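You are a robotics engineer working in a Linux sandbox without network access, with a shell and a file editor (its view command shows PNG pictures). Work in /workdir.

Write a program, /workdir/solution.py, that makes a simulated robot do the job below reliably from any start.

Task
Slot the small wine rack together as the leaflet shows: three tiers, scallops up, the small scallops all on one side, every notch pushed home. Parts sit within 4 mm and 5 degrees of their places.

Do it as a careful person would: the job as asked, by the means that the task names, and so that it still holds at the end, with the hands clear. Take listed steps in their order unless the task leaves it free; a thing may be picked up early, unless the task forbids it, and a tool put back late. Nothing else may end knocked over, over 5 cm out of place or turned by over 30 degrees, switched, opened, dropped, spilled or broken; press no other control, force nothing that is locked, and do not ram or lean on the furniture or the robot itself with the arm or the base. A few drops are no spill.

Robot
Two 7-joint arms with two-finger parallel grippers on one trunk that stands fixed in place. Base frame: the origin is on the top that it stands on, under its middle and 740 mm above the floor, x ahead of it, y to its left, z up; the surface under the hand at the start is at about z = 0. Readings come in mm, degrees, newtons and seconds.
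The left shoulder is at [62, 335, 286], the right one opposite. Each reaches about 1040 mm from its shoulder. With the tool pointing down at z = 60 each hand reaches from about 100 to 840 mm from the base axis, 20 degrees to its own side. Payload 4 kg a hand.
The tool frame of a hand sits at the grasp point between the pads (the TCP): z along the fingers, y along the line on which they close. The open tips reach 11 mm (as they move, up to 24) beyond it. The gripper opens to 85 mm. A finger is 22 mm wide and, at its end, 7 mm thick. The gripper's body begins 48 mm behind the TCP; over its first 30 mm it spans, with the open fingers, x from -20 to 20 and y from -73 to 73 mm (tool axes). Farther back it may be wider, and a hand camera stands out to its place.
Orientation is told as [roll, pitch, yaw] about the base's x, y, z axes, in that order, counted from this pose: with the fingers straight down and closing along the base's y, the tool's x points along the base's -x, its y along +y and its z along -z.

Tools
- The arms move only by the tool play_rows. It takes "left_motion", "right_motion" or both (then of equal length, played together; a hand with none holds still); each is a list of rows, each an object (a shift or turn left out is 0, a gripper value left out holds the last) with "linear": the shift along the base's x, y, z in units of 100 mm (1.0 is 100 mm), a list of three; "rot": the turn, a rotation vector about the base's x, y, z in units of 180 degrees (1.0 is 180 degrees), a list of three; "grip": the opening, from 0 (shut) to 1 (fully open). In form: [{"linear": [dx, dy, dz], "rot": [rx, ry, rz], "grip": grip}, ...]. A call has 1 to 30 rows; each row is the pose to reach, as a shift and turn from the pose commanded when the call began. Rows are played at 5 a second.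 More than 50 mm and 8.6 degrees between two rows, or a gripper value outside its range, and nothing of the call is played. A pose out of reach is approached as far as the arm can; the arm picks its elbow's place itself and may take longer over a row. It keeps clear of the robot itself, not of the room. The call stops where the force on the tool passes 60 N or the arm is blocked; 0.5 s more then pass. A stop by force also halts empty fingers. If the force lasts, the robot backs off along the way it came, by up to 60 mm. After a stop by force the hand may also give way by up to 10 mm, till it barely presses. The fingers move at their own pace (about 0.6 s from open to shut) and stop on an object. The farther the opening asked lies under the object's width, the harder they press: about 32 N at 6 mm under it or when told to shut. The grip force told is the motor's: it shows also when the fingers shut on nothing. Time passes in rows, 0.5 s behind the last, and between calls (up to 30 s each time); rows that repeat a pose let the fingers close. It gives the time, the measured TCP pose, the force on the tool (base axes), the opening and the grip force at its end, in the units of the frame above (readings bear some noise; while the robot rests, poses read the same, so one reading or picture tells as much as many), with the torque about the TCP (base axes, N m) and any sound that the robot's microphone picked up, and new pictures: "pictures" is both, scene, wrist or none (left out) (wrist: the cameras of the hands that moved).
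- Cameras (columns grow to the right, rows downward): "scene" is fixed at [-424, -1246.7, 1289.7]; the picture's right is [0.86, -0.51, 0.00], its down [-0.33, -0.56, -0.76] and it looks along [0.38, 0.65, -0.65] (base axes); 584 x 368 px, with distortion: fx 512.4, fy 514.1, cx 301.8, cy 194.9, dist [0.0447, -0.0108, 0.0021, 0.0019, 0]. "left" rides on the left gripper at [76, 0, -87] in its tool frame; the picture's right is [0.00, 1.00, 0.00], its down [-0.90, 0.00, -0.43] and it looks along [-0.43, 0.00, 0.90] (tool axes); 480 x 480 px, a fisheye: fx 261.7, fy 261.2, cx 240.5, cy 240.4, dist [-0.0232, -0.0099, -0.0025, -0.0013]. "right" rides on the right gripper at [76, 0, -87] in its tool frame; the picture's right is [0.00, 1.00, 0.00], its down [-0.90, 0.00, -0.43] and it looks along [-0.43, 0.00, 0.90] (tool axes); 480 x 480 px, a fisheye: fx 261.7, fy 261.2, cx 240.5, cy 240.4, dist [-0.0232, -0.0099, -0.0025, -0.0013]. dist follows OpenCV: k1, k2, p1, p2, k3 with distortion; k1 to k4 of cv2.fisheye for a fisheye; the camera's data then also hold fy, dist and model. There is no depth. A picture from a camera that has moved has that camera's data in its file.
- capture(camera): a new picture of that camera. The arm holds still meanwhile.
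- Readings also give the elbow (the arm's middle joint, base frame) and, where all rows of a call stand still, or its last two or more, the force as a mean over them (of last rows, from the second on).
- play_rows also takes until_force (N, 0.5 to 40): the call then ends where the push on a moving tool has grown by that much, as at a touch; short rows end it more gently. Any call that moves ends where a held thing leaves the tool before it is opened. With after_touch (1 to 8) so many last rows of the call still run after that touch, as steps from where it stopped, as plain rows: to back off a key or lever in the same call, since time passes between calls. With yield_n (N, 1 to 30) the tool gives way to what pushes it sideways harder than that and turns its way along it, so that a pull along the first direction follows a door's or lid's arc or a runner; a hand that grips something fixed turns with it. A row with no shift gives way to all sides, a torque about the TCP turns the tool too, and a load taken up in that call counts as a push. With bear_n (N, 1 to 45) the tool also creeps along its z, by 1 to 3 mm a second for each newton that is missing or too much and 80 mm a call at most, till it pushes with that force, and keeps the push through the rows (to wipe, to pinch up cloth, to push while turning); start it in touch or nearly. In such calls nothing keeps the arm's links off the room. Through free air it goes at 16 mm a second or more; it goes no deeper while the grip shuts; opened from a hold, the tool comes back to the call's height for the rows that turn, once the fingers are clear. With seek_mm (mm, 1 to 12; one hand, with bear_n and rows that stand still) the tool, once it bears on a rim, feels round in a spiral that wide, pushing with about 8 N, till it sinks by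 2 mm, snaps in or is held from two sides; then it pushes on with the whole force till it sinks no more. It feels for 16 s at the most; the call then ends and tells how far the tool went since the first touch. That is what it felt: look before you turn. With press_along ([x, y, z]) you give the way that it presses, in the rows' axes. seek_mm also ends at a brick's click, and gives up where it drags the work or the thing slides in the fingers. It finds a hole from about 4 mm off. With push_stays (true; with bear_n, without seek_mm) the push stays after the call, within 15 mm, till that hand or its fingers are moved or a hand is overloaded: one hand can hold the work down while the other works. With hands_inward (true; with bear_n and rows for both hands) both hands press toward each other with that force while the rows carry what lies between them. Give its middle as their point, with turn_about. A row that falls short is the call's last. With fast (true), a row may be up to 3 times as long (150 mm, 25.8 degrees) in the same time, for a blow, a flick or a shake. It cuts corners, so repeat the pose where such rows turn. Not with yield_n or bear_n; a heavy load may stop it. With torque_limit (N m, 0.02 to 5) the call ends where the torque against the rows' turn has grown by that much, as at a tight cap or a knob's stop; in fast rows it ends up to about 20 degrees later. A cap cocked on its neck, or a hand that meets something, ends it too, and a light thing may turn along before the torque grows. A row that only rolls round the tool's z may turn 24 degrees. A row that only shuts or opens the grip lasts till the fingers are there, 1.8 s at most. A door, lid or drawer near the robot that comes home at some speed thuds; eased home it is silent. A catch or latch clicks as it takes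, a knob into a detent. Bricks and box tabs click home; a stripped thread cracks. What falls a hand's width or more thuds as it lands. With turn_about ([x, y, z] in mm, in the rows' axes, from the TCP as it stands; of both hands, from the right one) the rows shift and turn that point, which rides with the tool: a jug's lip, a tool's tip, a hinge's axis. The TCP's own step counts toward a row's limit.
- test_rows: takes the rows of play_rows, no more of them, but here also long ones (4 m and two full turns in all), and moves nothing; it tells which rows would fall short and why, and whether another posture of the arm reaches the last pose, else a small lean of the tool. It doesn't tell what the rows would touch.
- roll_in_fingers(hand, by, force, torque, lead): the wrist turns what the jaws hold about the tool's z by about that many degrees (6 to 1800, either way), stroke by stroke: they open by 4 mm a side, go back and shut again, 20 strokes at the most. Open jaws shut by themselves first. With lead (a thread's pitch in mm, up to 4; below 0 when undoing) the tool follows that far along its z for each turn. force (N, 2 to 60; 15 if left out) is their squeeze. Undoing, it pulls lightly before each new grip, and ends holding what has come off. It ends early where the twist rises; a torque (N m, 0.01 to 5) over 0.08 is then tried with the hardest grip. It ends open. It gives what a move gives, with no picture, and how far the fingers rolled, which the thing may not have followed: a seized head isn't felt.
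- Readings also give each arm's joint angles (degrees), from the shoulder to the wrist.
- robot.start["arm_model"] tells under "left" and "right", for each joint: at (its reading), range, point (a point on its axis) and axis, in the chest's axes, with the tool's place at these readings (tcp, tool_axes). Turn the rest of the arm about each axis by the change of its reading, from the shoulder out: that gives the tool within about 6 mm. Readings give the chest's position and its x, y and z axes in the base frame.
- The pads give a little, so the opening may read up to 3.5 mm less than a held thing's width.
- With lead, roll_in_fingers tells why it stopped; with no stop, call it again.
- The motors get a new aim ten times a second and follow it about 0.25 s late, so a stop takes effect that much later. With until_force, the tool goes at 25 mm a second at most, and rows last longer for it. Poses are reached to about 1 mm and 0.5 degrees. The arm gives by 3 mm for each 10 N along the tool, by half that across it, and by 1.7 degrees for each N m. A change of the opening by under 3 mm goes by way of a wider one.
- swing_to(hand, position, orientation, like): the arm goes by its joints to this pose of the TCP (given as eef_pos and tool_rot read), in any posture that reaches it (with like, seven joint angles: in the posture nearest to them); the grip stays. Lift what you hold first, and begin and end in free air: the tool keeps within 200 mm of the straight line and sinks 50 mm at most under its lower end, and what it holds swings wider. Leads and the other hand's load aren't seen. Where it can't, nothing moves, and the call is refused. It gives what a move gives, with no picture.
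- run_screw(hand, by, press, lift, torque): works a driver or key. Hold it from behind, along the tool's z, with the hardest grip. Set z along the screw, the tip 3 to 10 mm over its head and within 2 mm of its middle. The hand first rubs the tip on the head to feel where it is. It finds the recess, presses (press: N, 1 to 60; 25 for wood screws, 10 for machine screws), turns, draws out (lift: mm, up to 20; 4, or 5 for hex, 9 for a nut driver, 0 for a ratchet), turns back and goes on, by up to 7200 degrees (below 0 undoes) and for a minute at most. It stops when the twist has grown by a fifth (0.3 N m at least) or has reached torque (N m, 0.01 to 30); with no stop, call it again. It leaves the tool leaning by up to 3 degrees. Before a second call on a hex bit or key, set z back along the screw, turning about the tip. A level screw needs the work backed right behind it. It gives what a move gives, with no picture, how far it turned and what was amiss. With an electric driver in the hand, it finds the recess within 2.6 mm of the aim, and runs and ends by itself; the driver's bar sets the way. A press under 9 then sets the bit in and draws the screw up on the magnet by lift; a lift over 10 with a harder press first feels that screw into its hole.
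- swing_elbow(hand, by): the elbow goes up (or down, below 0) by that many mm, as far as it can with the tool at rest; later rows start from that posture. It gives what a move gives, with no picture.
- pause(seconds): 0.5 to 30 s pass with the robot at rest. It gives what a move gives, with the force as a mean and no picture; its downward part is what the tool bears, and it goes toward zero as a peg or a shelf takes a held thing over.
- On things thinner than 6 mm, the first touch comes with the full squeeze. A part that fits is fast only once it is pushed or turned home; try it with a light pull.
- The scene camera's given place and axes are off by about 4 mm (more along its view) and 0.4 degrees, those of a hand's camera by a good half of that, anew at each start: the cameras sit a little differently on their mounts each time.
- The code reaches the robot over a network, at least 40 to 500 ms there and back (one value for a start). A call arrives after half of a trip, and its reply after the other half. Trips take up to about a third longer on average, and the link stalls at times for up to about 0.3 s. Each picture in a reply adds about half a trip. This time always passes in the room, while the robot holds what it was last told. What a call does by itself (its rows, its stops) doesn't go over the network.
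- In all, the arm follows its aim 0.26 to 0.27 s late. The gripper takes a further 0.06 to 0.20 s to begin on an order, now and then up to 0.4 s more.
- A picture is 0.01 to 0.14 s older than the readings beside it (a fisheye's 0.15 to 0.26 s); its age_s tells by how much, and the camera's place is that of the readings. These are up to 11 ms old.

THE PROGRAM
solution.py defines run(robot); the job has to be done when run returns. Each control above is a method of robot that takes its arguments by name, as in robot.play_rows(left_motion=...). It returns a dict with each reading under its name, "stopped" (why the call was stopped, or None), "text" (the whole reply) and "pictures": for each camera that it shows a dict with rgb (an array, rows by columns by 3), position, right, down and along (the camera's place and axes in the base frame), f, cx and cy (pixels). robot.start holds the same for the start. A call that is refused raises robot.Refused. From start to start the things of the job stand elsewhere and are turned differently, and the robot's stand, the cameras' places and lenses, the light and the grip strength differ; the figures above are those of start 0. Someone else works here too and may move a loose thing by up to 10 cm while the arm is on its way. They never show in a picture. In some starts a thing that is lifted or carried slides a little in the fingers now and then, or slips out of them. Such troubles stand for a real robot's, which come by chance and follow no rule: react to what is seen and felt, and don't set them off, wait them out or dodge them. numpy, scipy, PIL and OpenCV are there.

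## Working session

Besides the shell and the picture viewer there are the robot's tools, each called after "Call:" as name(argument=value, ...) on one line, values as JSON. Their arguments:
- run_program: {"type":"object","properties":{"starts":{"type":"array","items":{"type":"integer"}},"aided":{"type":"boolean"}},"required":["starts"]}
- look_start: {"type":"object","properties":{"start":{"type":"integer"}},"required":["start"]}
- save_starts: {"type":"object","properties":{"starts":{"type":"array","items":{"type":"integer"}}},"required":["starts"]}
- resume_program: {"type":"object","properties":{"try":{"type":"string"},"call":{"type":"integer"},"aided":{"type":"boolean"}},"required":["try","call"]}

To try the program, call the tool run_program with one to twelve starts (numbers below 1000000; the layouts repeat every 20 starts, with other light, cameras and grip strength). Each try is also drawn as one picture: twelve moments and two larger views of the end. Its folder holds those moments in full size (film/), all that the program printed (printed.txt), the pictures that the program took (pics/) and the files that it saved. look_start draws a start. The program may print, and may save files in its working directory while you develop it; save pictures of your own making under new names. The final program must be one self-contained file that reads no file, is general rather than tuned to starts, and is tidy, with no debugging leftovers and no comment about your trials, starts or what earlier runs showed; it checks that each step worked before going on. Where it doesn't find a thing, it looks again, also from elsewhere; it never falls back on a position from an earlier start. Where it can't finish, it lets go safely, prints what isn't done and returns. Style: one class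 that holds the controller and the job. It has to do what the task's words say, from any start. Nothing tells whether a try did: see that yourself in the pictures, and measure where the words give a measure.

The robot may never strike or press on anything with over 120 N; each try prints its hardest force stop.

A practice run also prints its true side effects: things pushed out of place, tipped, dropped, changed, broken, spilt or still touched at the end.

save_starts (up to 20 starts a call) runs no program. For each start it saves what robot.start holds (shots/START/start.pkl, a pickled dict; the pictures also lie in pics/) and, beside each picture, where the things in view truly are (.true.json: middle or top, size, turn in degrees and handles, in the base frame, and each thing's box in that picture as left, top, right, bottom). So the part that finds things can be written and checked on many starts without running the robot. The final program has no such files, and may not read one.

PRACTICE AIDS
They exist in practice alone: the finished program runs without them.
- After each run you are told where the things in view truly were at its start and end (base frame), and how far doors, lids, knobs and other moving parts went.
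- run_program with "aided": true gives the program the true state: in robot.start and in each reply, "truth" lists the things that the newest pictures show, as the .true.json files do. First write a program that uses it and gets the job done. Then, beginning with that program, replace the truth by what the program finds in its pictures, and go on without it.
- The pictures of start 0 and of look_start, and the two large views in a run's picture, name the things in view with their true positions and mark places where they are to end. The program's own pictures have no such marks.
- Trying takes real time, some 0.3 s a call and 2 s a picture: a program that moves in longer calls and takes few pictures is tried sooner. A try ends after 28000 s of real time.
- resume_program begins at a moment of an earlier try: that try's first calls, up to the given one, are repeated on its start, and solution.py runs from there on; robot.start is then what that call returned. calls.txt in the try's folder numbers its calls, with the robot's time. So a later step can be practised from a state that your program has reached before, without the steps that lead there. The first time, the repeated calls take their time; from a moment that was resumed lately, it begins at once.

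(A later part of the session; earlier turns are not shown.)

```bash
cd /workdir/dev; cat src/15_room.py src/20_vision.py
```

```text
    # ------------------------------------------------------------------ reach

    @staticmethod
    def wrist_from_shoulder(hand, pose):
        return pose[:3, 3] - WRIST_TO_TCP * pose[:3, 2] - SHOULDERS[hand]

    def winding(self, hand, pose):
        """The wrist's bearing from the shoulder, and how far its last joint is wound (it can go from 0 to 360)."""
        offset = self.wrist_from_shoulder(hand, pose)
        bearing = np.degrees(np.arctan2(offset[1], offset[0]))
        return bearing, (bearing - np.degrees(np.arctan2(-pose[0, 1], pose[1, 1]))) % 360

    def strain(self, hand, pose):
        """A cost that grows near the limits of the arm, taken with its elbow up; infinite beyond them."""
        wrist = self.wrist_from_shoulder(hand, pose)
        distance, radius = np.linalg.norm(wrist), np.hypot(*wrist[:2])
        if not 250 < distance < 715 or radius < 150 or wrist[0] < 20 or pose[2, 2] > -0.3:
            return np.inf
        outward = np.r_[wrist[:2] / radius, 0]
        slope = np.arctan2(wrist[2], radius) - np.arccos(
            (FOREARM ** 2 + distance ** 2 - UPPER_ARM ** 2) / (2 * FOREARM * distance))
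        forearm = np.cos(slope) * outward + (0, 0, np.sin(slope))
        hinge = np.cross(forearm, pose[:3, 2])
        wound = np.degrees(np.arctan2(hinge @ pose[:3, 0], hinge @ pose[:3, 1])) % 360
        slack = 180 - max(abs(wound - 180), abs(self.winding(hand, pose)[1] - 180))
        if np.cross(outward, hinge)[2] < 0.12 or slack < 32 or forearm @ pose[:3, 2] < -0.3:
            return np.inf
        return max(275 - distance, distance - 670, 0) / 20 + max(55 - slack, 0) / 15

    def linkage(self, hand, angles):
        """At these joint angles: the tool's pose, the elbow's place, and how each joint moves the tool."""
        model = self.robot.start["arm_model"][hand]
        chain, points, axes = frame(origin=self.robot.start["chest position"]), [], []
        for point, axis, change in zip(np.array(model["point"]), np.array(model["axis"]), angles - model["at"]):
            points.append(apply(chain, point))
            axes.append(chain[:3, :3] @ axis)
            spin = cv2.Rodrigues(axis * np.radians(change))[0]
            chain = chain @ frame(spin, point - spin @ point)
        tool = chain @ frame(np.transpose(model["tool_axes"]), model["tcp"])
        slopes = np.c_[np.radians(np.cross(axes, tool[:3, 3] - points)) @ tool[:3, :3], axes @ tool[:3, :3]]
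        return tool, points[3], slopes.T

    def toward(self, hand, angles, pose, free=1.0):
        """The joints after the least change that takes the tool to a nearby pose: the way the arm itself moves."""
        tool, _, slopes = self.linkage(hand, angles)
        return angles + np.linalg.pinv(slopes * free, 1e-4) @ untwist(inverse(tool) @ pose)

    def posture(self, hand, pose, third):
        """The joint angles for a pose of the tool pointing down, with the elbow up and the third joint as given."""
        bearing, winding = self.winding(hand, pose)
        side = 1 if hand == "left" else -1
        angles = np.array([-side * bearing, 15, 0, 90, 0, 75, side * (winding - 180)])
        for angle in np.r_[0, 0, 0, np.linspace(0, third, 5), third]:
            angles[2] = angle
            angles = self.toward(hand, angles, pose, np.arange(7) != 2)
        return angles

    def cramp(self, hand, angles, stops):
        """How badly the arm would fare from these angles on through these poses: under 1 is at ease.

        Its first and third joints wind up against each other, which swings the elbow out, maybe to the wall."""
        worst = 0.0
        for stop in stops:
            start = self.linkage(hand, angles)[0]
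            for pose in self.crossing(hand, start, angles[6], stop)[::2] + [stop]:
                angles = self.toward(hand, angles, pose)
                room = self.table_left + WALL_GAP - ELBOW_RADIUS - self.linkage(hand, angles)[1][1]
                worst = max(worst, *(np.abs(angles[[2, 4, 5, 6]]) - (0, 60, 90, 130)) / (60, 60, 22, 35), (100 - room) / 60)
        return worst

    # ------------------------------------------------------------------ clearance

    @staticmethod
    def make_hand():
        """Points on the outside of the fingers, the gripper, its camera and the wrist, in the tool frame."""
        rings = []
        for z_from, z_to, back, front, narrow, wide in HAND_SECTIONS:
            spacing = 12 if z_from > -130 else 24
            for z, half in np.linspace((z_from, narrow), (z_to, wide), 2 + (z_from - z_to) // spacing):
                xs, ys = np.linspace(back, front, 2 + (front - back) // 13), np.linspace(-half, half, 2 + int(half / 7))
                rings += [corners(xs, (-half, half), (z,)), corners((back, front), ys, (z,))]
        return np.vstack(rings)

    @staticmethod
    def column(pose, low, high, radius=0.0):
        """An obstacle that stands on the table and holds this box: middle, direction, half sizes, rounding, top."""
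        level = upright(0, 0, yaw_of(pose))
        points = apply(inverse(level) @ pose, corners(*zip(low, high)))
        low, high = points.min(axis=0), points.max(axis=0)
        return np.r_[apply(level, (low + high) / 2)[:2], level[:2, 0], (high - low)[:2] / 2, radius, high[2]]

    def part_column(self, kind, pose):
        return self.column(pose, self.shapes[kind].low, self.shapes[kind].high)

    def fixtures(self):
        """The walls beside and beyond the table, the robot's own posts and the leaflet, as columns."""
        origin = np.eye(4)
        columns = [self.column(origin, (-900, self.table_left + WALL_GAP - 5, 0), (1900, 2000, TALL)),
                   self.column(origin, (0, 0, 0), (0, 0, TALL), 45), self.column(origin, (0, -20, 0), (73, 20, 122), 5)]
        columns += [self.column(frame(origin=at), (0, 0, 0), (0, 0, TALL), 52) for at in SHOULDERS.values()]
        if self.leaflet is not None:
            columns.append(self.column(origin, (self.table_front() + 20, -2000, 0), (1900, 2000, TALL)))
            lean, half = np.radians(SHEET_LEAN), SHEET_WIDTH / 2
            for slope in np.arange(0, SHEET_HEIGHT, 33):
                columns.append(self.column(self.leaflet, (slope * np.sin(lean), -half, 0),
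                                           (SHEET_DEPTH, half, (slope + 33) * np.cos(lean)), 6))
        return columns

    def table_front(self):
        """The table reaches at least as far as the leaflet that stands on it."""
        return self.leaflet[0, 3] + SHEET_DEPTH

    def rest_pose(self, hand):
        return tool_pose(430, min(self.table_left - 150, 540) if hand == "left" else -500, 330, -180)

    def resting_hand(self, hand):
        """The column that the other hand fills while this one works."""
        return self.column(self.rest_pose(HANDS[hand == "left"]), (-10, 0, 0), (40, 0, -TALL), 75)

    @staticmethod
    def gaps(points, columns):
        """From each column (first axis) to each point: the level distance, and the height over its top."""
        x, y, cos, sin, half_length, half_width, radius, top = np.reshape(columns, (-1, 8)).T[..., None]
        along = np.abs((points[:, 0] - x) * cos + (points[:, 1] - y) * sin) - half_length
        across = np.abs((points[:, 1] - y) * cos - (points[:, 0] - x) * sin) - half_width
        level = np.hypot(np.maximum(along, 0), np.maximum(across, 0)) + np.minimum(np.maximum(along, across), 0)
        return level - radius, points[:, 2] - top

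    def clearance(self, points, columns):
        """The least distance from the points to each column."""
        columns, middle = np.array(columns), points.mean(axis=0)
        result = self.gaps(middle[None], columns)[0][:, 0] - np.linalg.norm((points - middle)[:, :2], axis=1).max()
        near = result < 40
        result[near] = np.maximum(*self.gaps(points, columns[near])).min(axis=1)
        return result

    # ------------------------------------------------------------------ routes

    def crossing(self, hand, start, last_joint, goal, bulge=(0, 0), timing=0.0):
        """Tool poses from the start to the goal, with the wrist wound the way it can go.

        The line bulges by so many mm along x and y; timing shifts the turn toward its start or its end."""
        (bearing, winding), (end_bearing, end_winding) = self.winding(hand, start), self.winding(hand, goal)
        wound = 180 + last_joint * (1 if hand == "left" else -1)
        yaws = np.array([bearing - wound - wrap(winding - wound), end_bearing - end_winding])
        leans = [turn("z", -yaw) @ pose[:3, :3] for yaw, pose in zip(yaws, (start, goal))]
        lean = Rotation.from_matrix(leans[0].T @ leans[1]).as_rotvec()
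        span = np.linalg.norm((goal - start)[:2, 3]) + 2 * np.linalg.norm(bulge)
        poses = []
        for share in np.linspace(0, 1, 3 + int(max(span / 20, abs(yaws[1] - yaws[0]) / 6))):
            turned = np.clip((share - max(timing, 0)) / (1 - abs(timing)), 0, 1)
            axes = turn("z", yaws @ (1 - turned, turned)) @ leans[0] @ Rotation.from_rotvec(lean * turned).as_matrix()
            place = (start + share * (goal - start))[:3, 3] + np.r_[bulge, 0] * np.sin(np.pi * share)
            poses.append(frame(axes, place))
        return poses

    def route(self, hand, goal, floor):
        """The lowest crossing to the goal that keeps the hand clear of everything, and its load even if it slides."""
        body = np.vstack([self.hand_points] + [apply(part.pose, self.shapes[part.kind].hull)
                                               for part in self.parts if part.held == hand])
        sag = SLIDE_ROOM * (np.arange(len(body)) >= len(self.hand_points))
        columns = np.array(self.fixtures() + [self.part_column(p.kind, p.pose) for p in self.parts if not p.held])
        tall = columns[:, -1] >= TALL
        margins = np.minimum(*(self.clearance(apply(end, body), columns[tall]) for end in (self.aim[hand], goal)))
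        best = None
        for bulge, timing in DETOURS:
            poses = self.crossing(hand, self.aim[hand], self.joints(hand)[6], goal, bulge, timing)
            needed = []
            for pose in poses:
                points = apply(pose, body)
                level, over = self.gaps(points, columns[~tall])
                room = (over - sag)[level < 18].min(initial=points[:, 2].min())
                needed.append(max(floor, pose[2, 3] + HEADROOM - room))
            needed = np.array(needed)
            needed[[0, -1]] = np.maximum(needed[[0, -1]], (self.aim[hand][2, 3], goal[2, 3]))
            needed = np.minimum(np.maximum.accumulate(needed), np.maximum.accumulate(needed[::-1])[::-1])
            apart = np.abs(np.subtract.outer(*[np.arange(len(poses))] * 2))
            heights = (needed - 18 * np.maximum(apart - 1, 0)).max(axis=1)
            fault = 0.0
            for index, (pose, height) in enumerate(zip(poses, heights)):
                pose[2, 3] = height
                wrist = self.wrist_from_shoulder(hand, pose)
                radius, least = np.hypot(*wrist[:2]), np.sqrt(max(255.0 ** 2 - wrist[2] ** 2, 150.0 ** 2))
                if radius < least and 0 < index < len(poses) - 1:
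                    pose[:2, 3] += wrist[:2] * (least / radius - 1)
                shortfall = np.minimum(margins, 25) - 2 - self.clearance(apply(pose, body), columns[tall])
                fault = max(fault, shortfall.max(), np.linalg.norm(wrist) - 725,
                            abs(self.winding(hand, pose)[1] - 180) - 165 if 0.2 < index / len(poses) and timing else 0)
            if best is None or fault < best[0]:
                best = fault, poses
            if fault <= 0:
                break
        self.route_fault = best[0], bulge, timing  #DBG
        if best[0] > 0: debug('  ROUTE fault', self.route_fault)  #DBG
        return best[1]
    # ------------------------------------------------------------------ board models

    @staticmethod
    def outline(kind):
        """The board's outline in its x-z plane, counter-clockwise."""
        length, height, notched_below, scallop = BOARDS[kind]
        end = length / 2
        inner, outer = end - NOTCH_INSET - NOTCH_WIDTH / 2, end - NOTCH_INSET + NOTCH_WIDTH / 2
        notch = [(inner - LEAD_IN, 0), (inner, LEAD_IN), (inner, NOTCH_DEPTH),
                 (outer, NOTCH_DEPTH), (outer, LEAD_IN), (outer + LEAD_IN, 0)]
        half = (notch if notched_below else []) + [(end, 0), (end, height - CORNER), (end - CORNER, height)]
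        half += [(x, height - z) for x, z in reversed(notch)]
        if scallop:
            width, depth = scallop
            radius = (width ** 2 + depth ** 2) / (2 * depth)
            arc = np.linspace(1, -1, 15) * np.arcsin(width / radius)
            half += [(SCALLOP_AT + radius * np.sin(a), height - depth + radius * (1 - np.cos(a))) for a in arc]
        return np.array(half + [(-x, z) for x, z in reversed(half)], float)

    def make_shape(self, kind):
        """Points on a board's edges with the faces that meet there, and a raster of its outline."""
        length, height = BOARDS[kind][:2]
        ring = self.outline(kind)
        steps = np.roll(ring, -1, axis=0) - ring
        sizes = np.linalg.norm(steps, axis=1)
        along = np.c_[steps[:, 0], 0 * sizes, steps[:, 1]] / sizes[:, None]
        normals = np.c_[along[:, 2], 0 * sizes, -along[:, 0]]
        across = np.array([0.0, 1.0, 0.0])
        rows = []
        for i, (x, z) in enumerate(ring):
            vertex = np.array([x, 0.0, z])
            count = int(np.ceil(sizes[i] / 7.0)) if sizes[i] > 2 else 0
            for k in range(count):
                for side in (-1, 1):
                    point = vertex + along[i] * sizes[i] * (k + 0.5) / count + side * across * THICK / 2
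                    rows.append((point, along[i], normals[i], side * across))
            if normals[i] @ normals[i - 1] < 0.9:
                rows += [(vertex + y * across, across, normals[i - 1], normals[i]) for y in (-5.0, 0.0, 5.0)]
        points, tangents, first, second = (np.array(column) for column in zip(*rows))
        raster = np.zeros((int(height * 4) + 1, int(length * 4) + 1), np.uint8)
        cv2.fillPoly(raster, [np.round((ring + (length / 2, 0)) * 4).astype(np.int32)], 1)
        raster = cv2.erode(raster, np.ones((3, 3), np.uint8), borderValue=0) > 0
        grid = corners(np.linspace(-length / 2 + 3, length / 2 - 3, int(length / 6)), (0,),
                       np.linspace(3, height - 3, min(8, int(height / 6))))
        body = grid[raster[(grid[:, 2] * 4).astype(int), ((grid[:, 0] + length / 2) * 4).astype(int)]]
        low, high = np.array([-length / 2, -THICK / 2, 0]), np.array([length / 2, THICK / 2, height])
        hull = corners(np.linspace(low[0], high[0], int(length / 12)), (low[1], high[1]), (0, height / 2, height))
        return Record(length=length, height=height, points=points, tangents=tangents, first=first, second=second,
                      raster=raster, body=body, hull=hull, low=low, high=high)

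    def hidden_by(self, kind, pose, eye, points):
        """Which points lie behind this board, seen from the eye."""
        shape = self.shapes[kind]
        back = inverse(pose)
        starts = apply(back, points)
        rays = apply(back, eye) - starts
        distance = np.linalg.norm(rays, axis=1)
        rays = rays / distance[:, None] + 1e-9
        near, far = (shape.low + 0.2 - starts) / rays, (shape.high - 0.2 - starts) / rays
        enter = np.maximum(np.minimum(near, far).max(axis=1), 0.6)
        leave = np.minimum(np.maximum(near, far).min(axis=1), distance)
        hidden = enter < leave
        depths = enter[hidden, None] + (leave - enter)[hidden, None] * np.linspace(0, 1, 16)
        inside = starts[hidden, None] + rays[hidden, None] * depths[..., None]
        cells = shape.raster[(inside[..., 2] * 4).astype(int), ((inside[..., 0] + shape.length / 2) * 4).astype(int)]
        hidden[hidden] = cells.any(axis=1)
        return hidden

    # ------------------------------------------------------------------ pictures

    def make_view(self, hand, picture):
        """A hand camera's picture with its wood mask and the pixels that the gripper leaves free."""
        view = Record(hand=hand, tool=self.tool(hand), image=np.asarray(picture["rgb"], np.float32),
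                      focal=np.array([picture["f"], picture["fy"]]), centre=np.array([picture["cx"], picture["cy"]]),
                      dist=np.asarray(picture["dist"], float))
        opening = self.opening(hand)
        free = np.zeros(view.image.shape[:2], np.uint8)
        cv2.circle(free, tuple(int(c) for c in view.centre), int(view.focal[0]), 1, -1)
        free[:3] = free[-3:] = free[:, :3] = free[:, -3:] = 0
        lens = frame(LENS_AXES, LENS_AT) @ self.mount[hand]
        for solid in self.gripper_solids(opening):
            dense = (solid[:, None, None] + np.linspace(0, 1, 5)[:, None] * (solid - solid[:, None])[:, :, None])
            pixels = self.to_pixels(view, apply(inverse(lens), dense.reshape(-1, 3)))
            cv2.fillConvexPoly(free, cv2.convexHull(np.round(pixels).astype(np.int32)), 0)
        view.free = cv2.erode(free, np.ones((5, 5), np.uint8)) > 0
        smooth = cv2.GaussianBlur(view.image, (0, 0), 0.8) + 4.0
        light = smooth.sum(axis=2)
        unclipped = view.free & (smooth.max(axis=2) < 252)
        bright = unclipped & (light > np.percentile(light[unclipped], 70))
        redness = np.log(smooth[..., 0] / smooth[..., 1])
        view.redness = redness - np.median(redness[bright])
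        view.light = light / np.median(light[bright])
        view.wood = (view.redness > 0.065) & (view.light < 0.95) & view.free
        view.white = float(np.median(light[bright])) / 3
        return view

    @staticmethod
    def finger_tip(opening):
        """How far the finger tips reach beyond the TCP."""
        return np.sqrt(57.2 ** 2 - (opening / 2 - 5.5) ** 2) - 33.0

    def gripper_solids(self, opening):
        """Convex pieces, as corner points in the tool frame, that hide the scene from the hand's camera."""
        half, tip = opening / 2, self.finger_tip(opening)
        solids = [corners((-14, 14), (-30, 30), (-47, -80))]
        for side in (-1, 1):
            solids.append(corners((-12, 12), (side * half, side * (half + 13)), (tip - 38, tip + 1)))
            solids.append(np.r_[corners((-16, 16), (side * half, side * (half + 30)), (tip - 40,)),
                                corners((-21, 21), (side * 6, side * 74), (-78,))])
        return solids

    @staticmethod
    def to_pixels(view, points):
        """Fisheye projection of points given in the camera's own frame."""
        radius = np.hypot(points[..., 0], points[..., 1]) + 1e-9
        angle = np.minimum(np.arctan2(radius, points[..., 2]), 1.45)
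        bent = angle * np.polyval(np.r_[view.dist[::-1], 1.0], angle ** 2)
        return points[..., :2] * (bent / radius)[..., None] * view.focal + view.centre

    def camera(self, view):
        return view.tool @ frame(LENS_AXES, LENS_AT) @ self.mount[view.hand]

    def project(self, view, points):
        return self.to_pixels(view, apply(inverse(self.camera(view)), points))

    @staticmethod
    def lookup(mask, pixels):
        """The values of a mask at these pixels; nothing outside the picture."""
        cells = np.round(pixels).astype(int)
        columns, rows = np.clip(cells[..., 0], 0, mask.shape[1] - 1), np.clip(cells[..., 1], 0, mask.shape[0] - 1)
        return mask[rows, columns] * ((columns == cells[..., 0]) & (rows == cells[..., 1]))

    @staticmethod
    def pose_in(part, view):
        """Where a part is in this view: a held part's pose is kept in the tool frame."""
        return view.tool @ part.pose if part.held else part.pose

    # ------------------------------------------------------------------ fitting boards to edges

    def find_edges(self, view, part, others, reach):
        """Match the part's visible edges to the picture, up to reach pixels from where they are expected."""
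        shape, pose = self.shapes[part.kind], self.pose_in(part, view)
        eye = self.camera(view)[:3, 3]
        sight = apply(inverse(pose), eye) - shape.points
        sight /= np.linalg.norm(sight, axis=1)[:, None]
        facing = np.c_[(sight * shape.first).sum(axis=1), (sight * shape.second).sum(axis=1)]
        rim = facing.min(axis=1) < 0.04
        points = apply(pose, shape.points)
        pixels = self.project(view, points)
        keep = (facing.max(axis=1) > 0.1) & self.lookup(view.free, pixels)
        if reach > 3.5:
            keep &= rim
        for other in others:
            if keep.any():
                keep[keep] = ~self.hidden_by(other.kind, self.pose_in(other, view), eye, points[keep])
        if keep.sum() < 4:
            return None
        points, pixels, rim = points[keep], pixels[keep], rim[keep]
        tangents = self.project(view, points + 0.5 * shape.tangents[keep] @ pose[:3, :3].T) - pixels
        stretch = np.linalg.norm(tangents, axis=1)
        tangents /= stretch[:, None] + 1e-9
        normals = np.c_[-tangents[:, 1], tangents[:, 0]]
        outward = self.project(view, points + 0.3 * (shape.first + shape.second)[keep] @ pose[:3, :3].T) - pixels
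        normals *= np.where((outward * normals).sum(axis=1) < 0, -1, 1)[:, None]

        offsets = np.arange(-reach - 1.5, reach + 1.6, 0.5)
        strips = (pixels[:, None] + offsets[:, None] * normals[:, None]).astype(np.float32)
        profile = sum(cv2.remap(view.image, strips + np.float32(k * tangents[:, None]), None, cv2.INTER_LINEAR)
                      for k in (-1.0, 0.0, 1.0)) / (3 * view.white)
        change = profile[:, 4:] + profile[:, 3:-1] - profile[:, 1:-3] - profile[:, :-4]
        slope = np.linalg.norm(change, axis=2) / 5.2
        offsets = offsets[2:-2]
        peak = (slope[:, 1:-1] >= slope[:, :-2]) & (slope[:, 1:-1] > slope[:, 2:])
        if reach > 3.5:
            peak &= change[:, 1:-1].sum(axis=2) > 0
        merit = peak * slope[:, 1:-1] * np.exp(-0.5 * (offsets[1:-1] / (0.8 * reach)) ** 2)
        best, rows = merit.argmax(axis=1) + 1, np.arange(len(points))
        before, strength, after = slope[rows, best - 1], slope[rows, best], slope[rows, best + 1]
        offset = offsets[best] + 0.25 * (after - before) / np.maximum(2 * strength - before - after, 1e-6)
        found = pixels + offset[:, None] * normals
        good = (merit.max(axis=1) > 0) & (strength > 0.015) & (stretch * np.linalg.norm(points - eye, axis=1) > 30)
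        good &= self.lookup(view.free, found) & (self.lookup(view.redness, found - 2 * normals) > 0.06)
        clear = rim & (self.lookup(view.redness, found + 3 * normals) < 0.08)
        weight = np.where(clear, 1.0, 0.25) * np.minimum(1.0, strength / 0.08) ** 2
        return Record(view=view, part=part, points=shape.points[keep][good], normals=normals[good], found=found[good],
                      weight=weight[good], clear=clear[good], expected=len(points))

    def linearise(self, edges):
        """Residuals in pixels, and their slopes for a twist of the part and of the camera, each in its own frame."""
        view = edges.view
        relative = inverse(self.camera(view)) @ self.pose_in(edges.part, view)
        seen = apply(relative, edges.points)
        pixels = self.to_pixels(view, seen)
        residual = ((edges.found - pixels) * edges.normals).sum(axis=1) - self.fringe[view.hand] * edges.clear
        slope = np.stack([((self.to_pixels(view, seen + 0.01 * unit) - pixels) * edges.normals).sum(axis=1) / 0.01
                          for unit in np.eye(3)], axis=1)
        own = slope @ relative[:3, :3]
        return (residual, np.c_[own, np.radians(np.cross(edges.points, own))],
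                -np.c_[slope, np.radians(np.cross(seen, slope)), -1.0 * edges.clear])

    def fit(self, views, parts, scene, reaches, calibrate=False):
        """Refine the poses of parts (and the cameras' mounts) on the edges in these views.

        A part's give holds the spread allowed around its pose, per axis of its own frame."""
        starts = [part.pose.copy() for part in parts]
        size = 6 * len(parts) + 14
        camera_at = {hand: 6 * len(parts) + 7 * i for i, hand in enumerate(HANDS)}
        prior = block_diag(*[np.diag(part.give ** -2.0) for part in parts], self.mount_trust)
        camera_drift = np.zeros(14)
        for reach in reaches:
            matches = [(i, self.find_edges(view, part, scene, reach)) for view in views for i, part in enumerate(parts)]
            matches = [(i, edges) for i, edges in matches if edges and len(edges.points)]
            for _ in range(3):
                normal, pull = np.zeros((size, size)), np.zeros(size)
                for i, edges in matches:
                    edges.residual, of_part, of_camera = self.linearise(edges)
                    weight = edges.weight / (1 + (edges.residual / (0.25 * reach)) ** 2) ** 2 / 0.5 ** 2
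                    slopes = np.c_[of_part, of_camera * calibrate]
                    cells = np.r_[6 * i + np.arange(6), camera_at[edges.view.hand] + np.arange(7)]
                    normal[np.ix_(cells, cells)] += slopes.T @ (slopes * weight[:, None])
                    pull[cells] += slopes.T @ (edges.residual * weight)
                drift = [untwist(inverse(start) @ part.pose) for start, part in zip(starts, parts)]
                step = np.linalg.solve(normal + prior, pull - prior @ np.concatenate(drift + [camera_drift]))
                camera_drift += step[-14:]
                for i, part in enumerate(parts):
                    part.pose = part.pose @ twist(step[6 * i:6 * i + 6])
                for hand, at in camera_at.items():
                    self.mount[hand] = self.mount[hand] @ twist(step[at:at + 6])
                    self.fringe[hand] += step[at + 6]
        if calibrate:
            covariance = np.linalg.inv(normal + prior)[-14:, -14:]
            self.mount_trust = np.linalg.inv(covariance + np.diag(np.tile(MOUNT_WANDER, 2) ** 2))
        for i, part in enumerate(parts):
            own = [edges for j, edges in matches if j == i]
            part.expected = sum(edges.expected for edges in own)
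            part.match = sum((np.abs(edges.residual) < 0.8).sum() for edges in own) / max(part.expected, 1)

    def search(self, views, part, scene, lifts, pitches):
        """Fit the part from each of these heights and slopes, counted from its pose; keep the best and plainest fit."""
        top = frame(origin=(0, 0, self.shapes[part.kind].height))
        fits, pivot = [], part.pose @ top
        for lift, pitch, _ in corners(lifts, pitches, (0,)):
            part.pose = pivot @ frame(turn("y", pitch), (0, 0, lift)) @ inverse(top)
            self.fit(views, [part], scene, (6, 4, 3, 2))
            shift = np.abs(untwist(inverse(pivot) @ part.pose @ top))
            fits.append((part.match - 0.05 * min(shift[0] + shift[4], 4), part.match, part.pose))
        _, part.match, part.pose = max(fits, key=lambda fit: fit[0])
```

```bash
cd /workdir/dev; cat src/30_survey.py src/35_find.py
```

```text
    # ------------------------------------------------------------------ finding things

    def table_reach(self, view):
        """How far to the left this view shows the table, and whether it shows the table's edge there."""
        eye = self.camera(view)[:3, 3]
        xs, ys = np.arange(140.0, 640.0, 8.0), np.arange(eye[1] - 40, eye[1] + 480, 3.0)
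        pixels = self.project(view, corners(xs, ys, (0,))).reshape(len(xs), len(ys), 2)
        plain = view.free & ~(cv2.dilate(np.uint8(view.wood), np.ones((5, 5), np.uint8)) > 0)
        light, usable = np.log(self.lookup(view.light, pixels) + 0.02), self.lookup(plain, pixels)
        usable = usable[:, 4:] & usable[:, :-4]
        rows = usable.sum(axis=0)
        drop = (np.clip(light[:, :-4] - light[:, 4:], -0.2, 0.2) * usable).sum(axis=0) / np.maximum(rows, 20)
        edges = np.flatnonzero((drop > 0.1) & (rows >= 8))
        if len(edges):
            return ys[edges[0] + drop[edges[0]:edges[0] + 5].argmax() + 2], True
        seen = np.flatnonzero(rows >= 20)
        return (ys[seen[-1]] if len(seen) else eye[1]), False

    def find_wall(self):
        """Move the left hand outward till it sees the table's left edge; a wall stands just beyond it."""
        views = [self.look(hand) for hand in HANDS]
        self.table_left, seen = self.table_reach(views[0])
        for hand in HANDS:
            self.state = self.robot.swing_elbow(hand=hand, by=300)
        for _ in range(4):
            self.travel({hand: self.rest_pose(hand) for hand in HANDS}, floor=200, pictures=True)
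            views += [self.look(hand) for hand in HANDS]
            if not seen:
                self.table_left, seen = self.table_reach(views[-2])
            if seen:
                break
        return views

    def sweep(self, stations):
        """Take both hands along the table, side by side, and look down at each station (x, step, z, yaw)."""
        goals = [{hand: tool_pose(x, self.table_left - 150 - SURVEY_STEP * (step + 4 * i), z, yaw)
                  for i, hand in enumerate(HANDS)} for x, step, z, yaw in stations]
        for hand in HANDS:
            self.retire(hand)
        for hand in HANDS:
            self.ready_arm(hand, [goal[hand] for goal in goals])
        views = []
        for goal in goals:
            self.travel(goal, floor=min(goal["left"][2, 3], 200), opening=FULL_OPENING, pictures=True)
            views += [self.look(hand) for hand in HANDS]
        return views

    def layer(self, views, z):
        """For each cell of a level grid over the table: how many views see it, and how many of them see wood."""
        xs, ys = np.arange(TABLE_BACK, TABLE_FRONT, GRID), self.table_left + np.arange(-TABLE_WIDTH - 20, 30, GRID)
        points = corners(xs, ys, (z,)).reshape(len(xs), len(ys), 3)
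        seen, wood = np.zeros((2, len(xs), len(ys)), np.float32)
        for view in views:
            cover = self.lookup(view.free + np.uint8(view.wood), self.project(view, points))
            seen += cover > 0
            wood += cover > 1
        return Record(points=points, seen=seen, wood=wood)

    def solid_layer(self, views, z):
        """Cells that no view sees through."""
        layer = self.layer(views, z)
        layer.values = np.clip(1 - (layer.seen - layer.wood) / 2.5, 0, 1) * np.minimum(layer.wood / 2, 1)
        return layer

    @staticmethod
    def scan(layers, patterns, yaws, count):
        """The best places (score, pose) for patterns of weighted points, one pattern for each layer."""
        half = int(max(np.linalg.norm(points, axis=1).max() for points, _ in patterns) / GRID) + 2
        best, best_yaw = np.full((2,) + layers[0].values.shape, -1.0)
        for yaw in yaws:
            score = 0
            for layer, (points, weights) in zip(layers, patterns):
                cells = np.round(points @ turn("z", yaw)[:2, :2].T / GRID).astype(int) + half
                kernel = np.zeros((2 * half + 1, 2 * half + 1), np.float32)
                np.add.at(kernel, tuple(cells.T), weights)
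                score = score + cv2.filter2D(layer.values, -1, kernel, borderType=cv2.BORDER_CONSTANT)
            best_yaw[score > best] = yaw
            best = np.maximum(best, score)
        places = []
        for _ in range(count):
            cell = np.unravel_index(best.argmax(), best.shape)
            pose = upright(*layers[0].points[cell][:2], best_yaw[cell])
            places.append((best[cell], pose))
            local = np.abs(apply(inverse(pose), layers[0].points))
            best[(local[..., 0] < 45) & (local[..., 1] < 11)] = -1
        return places

    @staticmethod
    def bar_pattern(length, width):
        """Wood over a bar's footprint, and less of it beside the bar and beyond its ends."""
        points = corners(np.arange(-length / 2 - 20, length / 2 + 20, 1.5), np.arange(-90, 90.1, 1.5), (0,))[:, :2]
        along, across = (np.abs(points) - (length / 2, width / 2)).T
        inside = (along < -2) & (across < -2)
        beside = (along < 0) & (across > 3) & (across < 9)
        beyond = (along > 3) & (across < -2)
        weights = inside / inside.sum() - 0.35 * beside / beside.sum() - 0.2 * beyond / beyond.sum()
        return points[weights != 0], weights[weights != 0]

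    def find_leaflet(self, views):
        """The pose of the middle of the sheet's lower edge, found by its drawings; None if they don't show."""
        across, layers, patterns = np.arange(-SHEET_WIDTH / 2, SHEET_WIDTH / 2, 1.5), [], []
        for slope in (23, 40, 60, 78, 120, 145):
            layer = self.layer(views, slope * np.cos(np.radians(SHEET_LEAN)))
            layer.values = layer.wood / np.maximum(layer.seen, 1)
            inked = sum((across > a) & (across < b) for a, b, low, high in DRAWINGS if low < slope < high) > 0
            points = np.c_[np.full(len(across), slope * np.sin(np.radians(SHEET_LEAN))), across]
            layers.append(layer)
            patterns.append((points, (inked / inked.sum() - ~inked / (~inked).sum()) / 6))
        (score, pose), = self.scan(layers, patterns, np.arange(-15, 15.1, 1.5), 1)
        return pose if score > 0.4 else None

    def support(self, views, part):
        """The share of the part's body that these views show as wood."""
        seen = wood = 0
        for view in views:
            pixels = self.project(view, apply(self.pose_in(part, view), self.shapes[part.kind].body))
            seen += self.lookup(view.free, pixels).sum()
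            wood += self.lookup(view.wood, pixels).sum()
        return wood / max(seen, 1)

    def overlaps(self, part, others):
        """Whether the part would run through one of the others."""
        points = apply(part.pose, self.shapes[part.kind].body)
        for other in others:
            shape, local = self.shapes[other.kind], apply(inverse(other.pose), points)
            if ((local > shape.low - (0, 5, 0)) & (local < shape.high + (0, 5, 0))).all(axis=1).mean() > 0.04:
                return True
        return False

    @staticmethod
    def new_part(kind, pose, give=STANDING_GIVE):
        return Record(kind=kind, pose=pose, give=give, held=None, slot=None, match=0.0, expected=0)

    def candidates(self, views, known, z, length, width, count):
        """The likeliest places (score, pose) for a bar of wood at this height, apart from the known parts."""
        layer = self.solid_layer(views, z)
        for part in known:
            column = self.part_column(part.kind, part.pose)
            layer.values.flat[np.maximum(*self.gaps(layer.points.reshape(-1, 3), column))[0] < 3] = 0
        return self.scan([layer], [self.bar_pattern(length, width)], np.arange(0, 180, 2.0), count)

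    def find_standing(self, views, kinds, known, calibrate=False):
        """Standing parts of these kinds, apart from the known ones: bars of solid cells, tested on their edges."""
        found = []
        for group, z in ((("side",), 92), (("bottle", "neck"), 17), (("foot",), 17)):
            count = len(found) + sum(kind in group for kind in kinds)
            if len(found) == count:
                continue
            for score, pose in self.candidates(views, known + found, z, self.shapes[group[0]].length, THICK, 30):
                part, scene = self.new_part(group[0], pose), known + found
                if len(found) < count and score > 0.4 and not self.overlaps(part, scene):
                    self.fit(views, [part], scene + [part], (5, 4, 3))
                    if self.support(views, part) > 0.93 and not self.overlaps(part, scene):
                        found.append(part)
        if found:
            self.fit(views, found, known + found, (4, 3, 2), calibrate)
            self.sort_rails(views, [part for part in found if part.kind == "bottle"], kinds, known + found)
            self.fit(views, found, known + found, (3, 2, 2), calibrate)
        return [part for part in found if part.match > 0.45]

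    def sort_rails(self, views, rails, kinds, scene):
        """Tell neck rails from bottle rails by which scallops fit their edges."""
        leads = []
        for rail in rails:
            matches = []
            for rail.kind in ("neck", "bottle"):
                self.fit(views, [rail], scene, (2,))
                matches.append(rail.match)
            leads.append(matches[0] - matches[1])
        necks = np.clip((np.array(leads) > 0).sum(), len(rails) - kinds.count("bottle"), kinds.count("neck"))
        for index in np.argsort(leads)[::-1][:necks]:
            rails[index].kind = "neck"

    def laid(self, kind, pose):
        """The pose of a board that lies flat, with its middle over this place."""
        return pose @ frame(turn("x", 90), (0, self.shapes[kind].height / 2, THICK / 2))

    def find_lying(self, views, kinds, known):
        """The most convincing board of one of these kinds that lies flat on the table, if there is any."""
        options = []
        for kind in set(kinds):
            for score, pose in self.candidates(views, known, 14, self.shapes[kind].length, self.shapes[kind].height, 5):
                for way in both_ways(pose) if score > 0.4 else ():
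                    part = self.new_part(kind, self.laid(kind, way), LYING_GIVE)
                    self.fit(views, [part], known + [part], (6, 5, 4, 3, 2))
                    debug('  lying?', kind, round(score, 2), part.pose[:2, 3], round(yaw_of(part.pose)), round(part.match, 3), round(self.support(views, part), 2))  #DBG
                    if part.match > 0.45 and self.support(views, part) > 0.85:
                        options.append(part)
        return max(options, key=lambda part: part.match, default=None)

    def find_parts(self, views, calibrate):
        """Every board that these views show: in the rack, standing on the table, or fallen over."""
        def missing():
            return list((Counter(STOCK) - Counter(part.kind for part in found)).elements())

        found = self.find_rack(views)
        found += self.find_standing(views, missing(), found, calibrate)
        while part := self.find_lying(views, missing(), found):
            debug('FALLEN', part.kind, part.pose[:3, 3], part.pose[:3, 2], round(part.match, 2))  #DBG
            found.append(part)
        return found

    def follow_rack(self, views):
        """Find the rack by its feet and lowest rails after it has been pushed about, and refit its boards."""
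        seated = [slot.part for slot in self.slots if slot.part]
        bars = [(inverse(self.site) @ part.pose, *self.bar_pattern(self.shapes[part.kind].length, THICK))
                for part in seated[:4]]
        points = np.vstack([apply(pose, np.c_[points, 0 * weights])[:, :2] for pose, points, weights in bars])
        pattern = points, np.concatenate([weights for *_, weights in bars]) / len(bars)
        (score, site), = self.scan([self.solid_layer(views, 22)], [pattern], yaw_of(self.site) + np.arange(-60, 61, 1.5), 1)
        debug('  RACK moved', round(score, 2), untwist(inverse(self.site) @ site))  #DBG
        for part in seated:
            part.pose, part.give = site @ inverse(self.site) @ part.pose, STANDING_GIVE
        self.site = site
        self.fit(views, seated, seated, (5, 4, 3, 2))
        self.follow_site()

    def review_slot(self, views, slot):
        """Find out whether a board is home in this slot; return it, or one that only perches on the notches."""
        known, place = slot.part, self.site @ slot.local
        part = self.new_part(slot.kind, known.pose if known else place, PERCHED_GIVE)
        scene = [other.part for other in self.slots if other.part and other is not slot] + [part]
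        self.fit(views, [part], scene, (4, 3, 2))
        if slot.tier and part.match < 0.55:
            self.search(views, part, scene, (0, 5, 11, 16, 22), (-4, 0, 4))
        debug('  slot', slot.tier, bool(slot.part), self.misfit(part.kind, part.pose, place), round(part.match, 2), round(self.support(views, part), 2))  #DBG
        if part.match < 0.45 or self.support(views, part) < 0.9:
            slot.part = known if known and slot.tier and self.support(views, known) > 0.9 else None
            return slot.part
        along, across, height = self.misfit(part.kind, part.pose, place)
        slot.part = part if height < 4.5 and max(along, across) < (6 if slot.tier else 2) else None
        if slot.part:
            part.slot, part.pose = slot, upright(*part.pose[:2, 3], yaw_of(part.pose), LEVELS[slot.tier])
        return part

    def find_rack(self, views):
        """The boards that are in or on the rack now; a board that slipped from the hand may have landed there."""
        seated = [slot.part for slot in self.slots if slot.part]
        if len(seated) > 2 and min(self.support(views, part) for part in seated[:4]) < 0.85:
            self.follow_rack(views)
        top = max(len(seated) - 1, 0) // 2
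        found = []
        for slot in self.slots:
            due = slot.tier and all(self.supports(slot))
            found.append(self.review_slot(views, slot) if slot.tier >= top and (slot.part or due) else slot.part)
        return [part for part in found if part]

    def surprise(self, view):
        """How many pixels over the table show wood where nothing is known to be."""
        low, high = (TABLE_BACK + 60, self.table_left - TABLE_WIDTH + 30), (self.table_front(), self.table_left - 5)
        ring = corners(*zip(low, high), (0,))[[0, 1, 3, 2]]
        rim = np.vstack([np.linspace(a, b, 60) for a, b in zip(ring, np.roll(ring, -1, axis=0))])
        mask = np.zeros(view.wood.shape, np.uint8)
        cv2.fillPoly(mask, [np.int32(self.project(view, rim))], 1)
        sheet = self.leaflet @ frame(turn("y", SHEET_LEAN))
        pieces = [apply(sheet, corners((-15, 15), (y, y + 60), (z, z + 60)))
                  for y in np.arange(-SHEET_WIDTH / 2, SHEET_WIDTH / 2, 60) for z in np.arange(0, SHEET_HEIGHT, 60)]
        for part in self.parts:
            shape = self.shapes[part.kind]
            cuts = np.linspace(shape.low[0] - 3, shape.high[0] + 3, 7)
            pieces += [apply(self.pose_in(part, view), corners(cuts[i:i + 2], (-12, 12), (0, shape.height + 2))) for i in range(6)]
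        for piece in pieces:
            cv2.fillConvexPoly(mask, cv2.convexHull(np.int32(np.round(self.project(view, piece)))), 0)
        mask *= view.wood & (view.redness > 0.16)
        self.surprise_mask = mask  #DBG
        return int(cv2.morphologyEx(mask, cv2.MORPH_OPEN, np.ones((5, 5), np.uint8)).sum())
```

```bash
cd /workdir/dev; cat src/40_plan.py
```

```text
    # ------------------------------------------------------------------ planning

    @staticmethod
    def make_slots():
        """The twelve places in the rack, in the leaflet's order, in a frame with x along the rails."""
        slots = []
        for tier, (kinds, level) in enumerate(zip(TIERS, LEVELS)):
            for kind, side in zip(kinds, (1, -1)):
                out = side * (BOARDS["side" if tier % 2 else "neck"][0] / 2 - NOTCH_INSET)
                pose = upright(0, out, 0, level) if tier % 2 else upright(out, 0, 90, level)
                slots.append(Record(kind=kind, tier=tier, local=pose, part=None))
        return slots

    def loose(self):
        return [part for part in self.parts if not part.held and part.slot is None]

    def make_holds(self, kind):
        """Ways to grip a standing board from above, best first: (cost, the tool's pose in the board's frame)."""
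        shape, holds = self.shapes[kind], []
        for offset in (0, 22, -22, 44, -44):
            top = np.flatnonzero(shape.raster[:, int((shape.length / 2 + offset) * 4)]).max() / 4
            for z in {max(top + rise, 29.0) for rise in (-10, 0, 6)}:
                for tilt in (0, 15, -15, 30, -30):
                    cost = (tilt / 15) ** 2 + (offset / 22) ** 2 + (z - top + 10) / 10
                    holds.append((cost, tool_pose(offset, 0, z + abs(tilt) / 15, -180, tilt)))
        return sorted(holds, key=lambda hold: hold[0])

    def make_ear_holds(self, kind):
        """Ways to grip a board that lies on its face: by an ear, with one finger in the notch and one on the end.

        The tool leans outward, so that it needn't lie level once the board is turned upright."""
        length, height, notched_below, _ = BOARDS[kind]
        holds = []
        for end, edge, lean in corners((-1, 1), (1, -1) if notched_below else (1,), (0, 20, 30, 40)):
            cos, sin = np.cos(np.radians(lean)), np.sin(np.radians(lean))
            back = np.array([0, cos, edge * sin])
            tip = np.array([end * (length - EAR) / 2, 1.5 - THICK / 2 + FINGER_WIDTH / 2 * sin,
                            height / 2 + edge * (height / 2 - NOTCH_DEPTH + 0.5 + FINGER_WIDTH / 2 * cos)])
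            for closing in np.array([(1.0, 0, 0), (-1.0, 0, 0)]):
                axes = np.c_[np.cross(back, closing), closing, -back]
                holds.append(((lean - 30) ** 2 / 200, frame(axes, tip + self.finger_tip(EAR) * back)))
        return sorted(holds, key=lambda hold: hold[0])

    def holds_for(self, part):
        return self.ear_holds[part.kind] if lean_of(part.pose) > 45 else self.holds[part.kind]

    def surroundings(self, hand, part):
        """All that a hand has to keep clear of while it deals with this part; the loose parts come first."""
        loose = [other for other in self.loose() if other is not part]
        seated = [other for other in self.parts if other.slot is not None and other is not part]
        columns = [self.part_column(other.kind, other.pose) for other in loose + seated]
        return Record(loose=loose, seated=slice(len(loose), len(columns)),
                      columns=np.array(columns + self.fixtures() + [self.resting_hand(hand)]))

    def rate(self, hand, pose, hold, around, load=None):
        """The cost of having the hand on a board at this pose, and the loose parts that would have to go first.

        With a load, that kind of board is brought there, and needs room too."""
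        tool = pose @ hold
        cost, slanted = max(self.strain(hand, tool), self.strain(hand, raised(tool, 75))), lean_of(tool) > 42
        if slanted and cost < np.inf:
            cost += self.strain(hand, levelled(tool, 75))
        if cost == np.inf:
            return cost, []
        points = apply(tool, self.hand_points)
        if points[:, 2].min() < 1:
            return np.inf, []
        room = self.clearance(points, around.columns) - 8 * slanted
        if load:
            room_for_board = self.clearance(apply(pose, self.shapes[load].hull), around.columns) - 6
            room_for_board[around.seated] = TALL
            room = np.minimum(room - 2, room_for_board)
        if room[len(around.loose):].min() < 2.5:
            return np.inf, []
        blockers = [part for part, gap in zip(around.loose, room) if gap < 2.5]
        return cost + 20 * len(blockers) + 0.35 * max(10 - room[room >= 2.5].min(), 0), blockers

    def best_move(self, part, targets, limit=np.inf):
        """The cheapest way to bring a part to one of these targets (cost, pose, slot), if any is under the limit."""
        best = None
        for hand in HANDS:
            around = self.surroundings(hand, part)
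            for hold_cost, hold in self.holds_for(part):
                if hold_cost >= limit:
                    break
                for source in both_ways(part.pose):
                    pick_cost, in_the_way = self.rate(hand, source, hold, around)
                    pick_cost += 3 * sum(used == hand and np.abs(untwist(inverse(grip) @ source @ hold)).max() < 4
                                         for used, grip in self.failed_grips)
                    for target_cost, pose, slot in targets:
                        if hold_cost + pick_cost + target_cost >= limit:
                            continue
                        for target in both_ways(pose):
                            winding = self.winding(hand, source @ hold), self.winding(hand, target @ hold)
                            turning = abs(np.subtract(*winding[0]) - np.subtract(*winding[1]))
                            cost = hold_cost + pick_cost + target_cost + turning / 150
                            if cost < limit:
                                place_cost, blockers = self.rate(hand, target, hold, around, part.kind)
                                if cost + place_cost < limit:
                                    limit = cost + place_cost
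                                    best = Record(cost=limit, hand=hand, part=part, hold=hold, source=source,
                                                  target=target, slot=slot, blockers=in_the_way + blockers)
        return best

    def slot_targets(self, part, slots):
        """The slots that suit a part: near parts are taken first, and go to the far side first."""
        near = np.linalg.norm((part.pose - self.site)[:2, 3]) / 60
        return [(near - np.linalg.norm((part.pose - self.site @ slot.local)[:2, 3]) / 300, self.site @ slot.local, slot)
                for slot in slots if slot.kind == part.kind]

    def site_column(self):
        half = np.array([BOARDS["neck"][0], BOARDS["side"][0], 0]) / 2
        return self.column(self.site, -half, half)

    @staticmethod
    def spread_over(places, points):
        """Level points, once for each place (x, y, yaw)."""
        turned = (points[:, 0] + 1j * points[:, 1]) * np.exp(1j * np.radians(places[:, 2:]))
        return np.stack(np.broadcast_arrays(turned.real + places[:, :1], turned.imag + places[:, 1:2], points[:, 2]), -1)

    def choose_site(self):
        """Where to build: within reach of the hands that fetch the parts, with the fewest parts in the way."""
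        places = corners(np.arange(240, 400, 10), np.arange(-240, 280, 10), np.arange(-75, 91, 15))
        costs = np.abs(places[:, 1] - np.clip(self.table_left - TABLE_WIDTH / 2, -60, 60)) / 150
        costs += np.abs(places[:, 0] - 310) / 80 + np.abs(np.sin(np.radians(2 * places[:, 2]))) / 2
        half = np.array([BOARDS["neck"][0], BOARDS["side"][0]]) / 2
        turns = np.radians(places[:, 2])
        columns = np.c_[places[:, :2], np.cos(turns), np.sin(turns), np.tile([*half, 0, 0], (len(places), 1))]
        grips = np.array([slot.local[:3, 3] + (0, 0, self.shapes[slot.kind].height) for slot in self.slots])
        wrists = self.spread_over(places, grips) + (0, 0, WRIST_TO_TCP)
        serves = {hand: (np.linalg.norm(wrists - at, axis=2) > 265) & (np.linalg.norm(wrists + (0, 0, 75) - at, axis=2) < 700)
                  for hand, at in SHOULDERS.items()}
        costs[~(serves["left"] | serves["right"]).all(axis=1)] = np.inf
        for part in self.loose():
            suited = [slot.kind == part.kind for slot in self.slots]
            direct = sum(serves[hand][:, suited].mean(axis=1) for hand, at in SHOULDERS.items()
                         if 120 < np.linalg.norm(part.pose[:2, 3] - at[:2]) < 680)
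            costs += 10 * (1 - np.minimum(direct, 1))
            if part.kind != "foot":
                gap = self.gaps(apply(part.pose, self.shapes[part.kind].hull[::4]), columns)[0]
                spare = gap.min(axis=1) - (35 if part.kind == "side" else 12)
                costs += np.where(spare < 0, 10, np.maximum(35 - spare, 0) / 12)
        best = np.inf, None
        for index in np.argsort(costs):
            if costs[index] >= best[0]:
                break
            site, cost = upright(*places[index]), costs[index]
            around = Record(loose=[], seated=slice(0), columns=np.array(self.fixtures()))
            for slot in self.slots:
                if cost < best[0]:
                    cost += min(self.rate(hand, pose, self.holds[slot.kind][0][1], around, slot.kind)[0]
                                for hand in HANDS for pose in both_ways(site @ slot.local)) / 2
            if cost < best[0]:
                best = cost, site
        if best[1] is None:
            raise RuntimeError("there is no place for the rack")
        self.site = best[1]
        self.site_cost = best[0]  #DBG

    def free_spots(self, part, near):
        """Places on the table, out of everything's way, where a part could wait, as targets with their costs."""
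        places = corners(np.arange(160, self.table_front(), 20), self.table_left - np.arange(40, TABLE_WIDTH - 30, 20),
                         (0, 45, 90, 135))
        line = corners(np.linspace(-1, 1, 13) * self.shapes[part.kind].length / 2, (0,), (0,))
        points = self.spread_over(places, line).reshape(-1, 3)
        others = [other for other in self.parts if other is not part and not other.held]
        columns = [self.part_column(other.kind, other.pose) for other in others] + self.fixtures() + [self.site_column()]
        columns.append(self.column(np.eye(4), (-900, -2000, 0), (1900, self.table_left - TABLE_WIDTH, 0)))
        wanted = [80 if (other.kind == "side") != (part.kind == "side") else 50 for other in others]
        wanted += [60] * (len(columns) - len(others) - 2) + [100, 60]
        spare = np.min([self.gaps(points, column)[0].reshape(len(places), -1).min(axis=1) - gap
                        for column, gap in zip(columns, wanted)], axis=0)
        costs = np.linalg.norm(places[:, :2] - near[:2, 3], axis=1) / 200 + np.maximum(-spare, 0) / 5
        return [(costs[index], upright(*places[index]), None) for index in np.argsort(costs) if spare[index] > -18]

    def can_serve(self, kind, pose, slots):
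        """Whether a board that stands here is within reach of a hand that reaches one of these slots."""
        hold = self.holds[kind][0][1]
        return any(all(min(self.strain(hand, raised(way @ hold, lift)) for way in both_ways(place)) < np.inf
                       for place in (pose, self.site @ slot.local) for lift in (0, 75))
                   for hand in HANDS for slot in slots)

    def open_slots(self, kinds):
        """The empty slots for these kinds in the lowest tier that has any."""
        slots = [slot for slot in self.slots if slot.kind in kinds and slot.part is None]
        return [slot for slot in slots if slot.tier == slots[0].tier]

    def parking_move(self, part):
        """The best way to stand a part aside where it can be fetched from later.

        A fallen board that can't be stood up from where it lies is first laid where it can."""
        slots, fallen = self.open_slots([part.kind]), lean_of(part.pose) > 45
        spots, apart = [], 45 if fallen else 90
        for cost, pose, _ in self.free_spots(part, part.pose):
            if all(np.linalg.norm((pose - other)[:2, 3]) > apart or (fallen and pose[:2, 0] @ other[:2, 0] < 0.9)
                   for _, other, _ in spots) and self.can_serve(part.kind, pose, slots):
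                spots.append((cost, pose, None))
                if len(spots) == (200 if fallen else 12):
                    break
        best = self.best_move(part, spots)
        if fallen and (best is None or best.blockers):
            around = {hand: self.surroundings(hand, part) for hand in HANDS}
            beds = [(cost + 6, self.laid(part.kind, way), None) for cost, pose, _ in spots[:60] for way in both_ways(pose)]
            beds = [bed for bed in beds if any(
                self.rate(hand, bed[1], hold, around[hand])[0] < 1 for hand in HANDS
                for _, hold in self.ear_holds[part.kind][:8] if hold[2, 2] < 0)]
            best = self.best_move(part, beds, best.cost if best else np.inf) or best
        return best

    def walled_in(self, move):
        """A loose part that the hands could no longer take once this move is done."""
        column = self.part_column(move.part.kind, move.target)
        for part in self.loose():
            if part is not move.part and lean_of(part.pose) < 45 and self.gaps(part.pose[None, :3, 3], column)[0] < 150:
                costs = []
                for hand in HANDS:
                    around = self.surroundings(hand, part)
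                    around.columns = np.vstack([around.columns, column])
                    costs += [self.rate(hand, way, hold, around)[0]
                              for _, hold in self.holds[part.kind][:9] for way in both_ways(part.pose)]
                if min(costs) == np.inf:
                    return part
        return None

    def next_move(self):
        """A fallen board onto its edge, the next one of the leaflet's order into its slot, or one out of the way."""
        for part in self.loose():
            aside = self.parking_move(part) if lean_of(part.pose) > 45 else None
            if aside and not aside.blockers:
                return aside
        slots = self.open_slots(BOARDS)
        parts = [part for part in self.loose() if self.slot_targets(part, slots)]
        if not parts:
            raise RuntimeError(f"a {slots[0].kind} board can't be found")
        move = None
        for part in sorted(parts, key=lambda part: np.linalg.norm((part.pose - self.site)[:2, 3])):
            if lean_of(part.pose) < 45:
                move = self.best_move(part, self.slot_targets(part, slots), move.cost if move else np.inf) or move
        if move is None:
            waiting = parts
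        else:
            waiting = move.blockers or [part for part in [self.walled_in(move)] if part]
            if not waiting:
                return move
        for part in waiting:
            aside = self.parking_move(part)
            if aside and not aside.blockers:
                return aside
            waiting += [other for other in (aside.blockers if aside else []) if all(other is not p for p in waiting)]
        raise RuntimeError("a board is out of reach or hemmed in")
```

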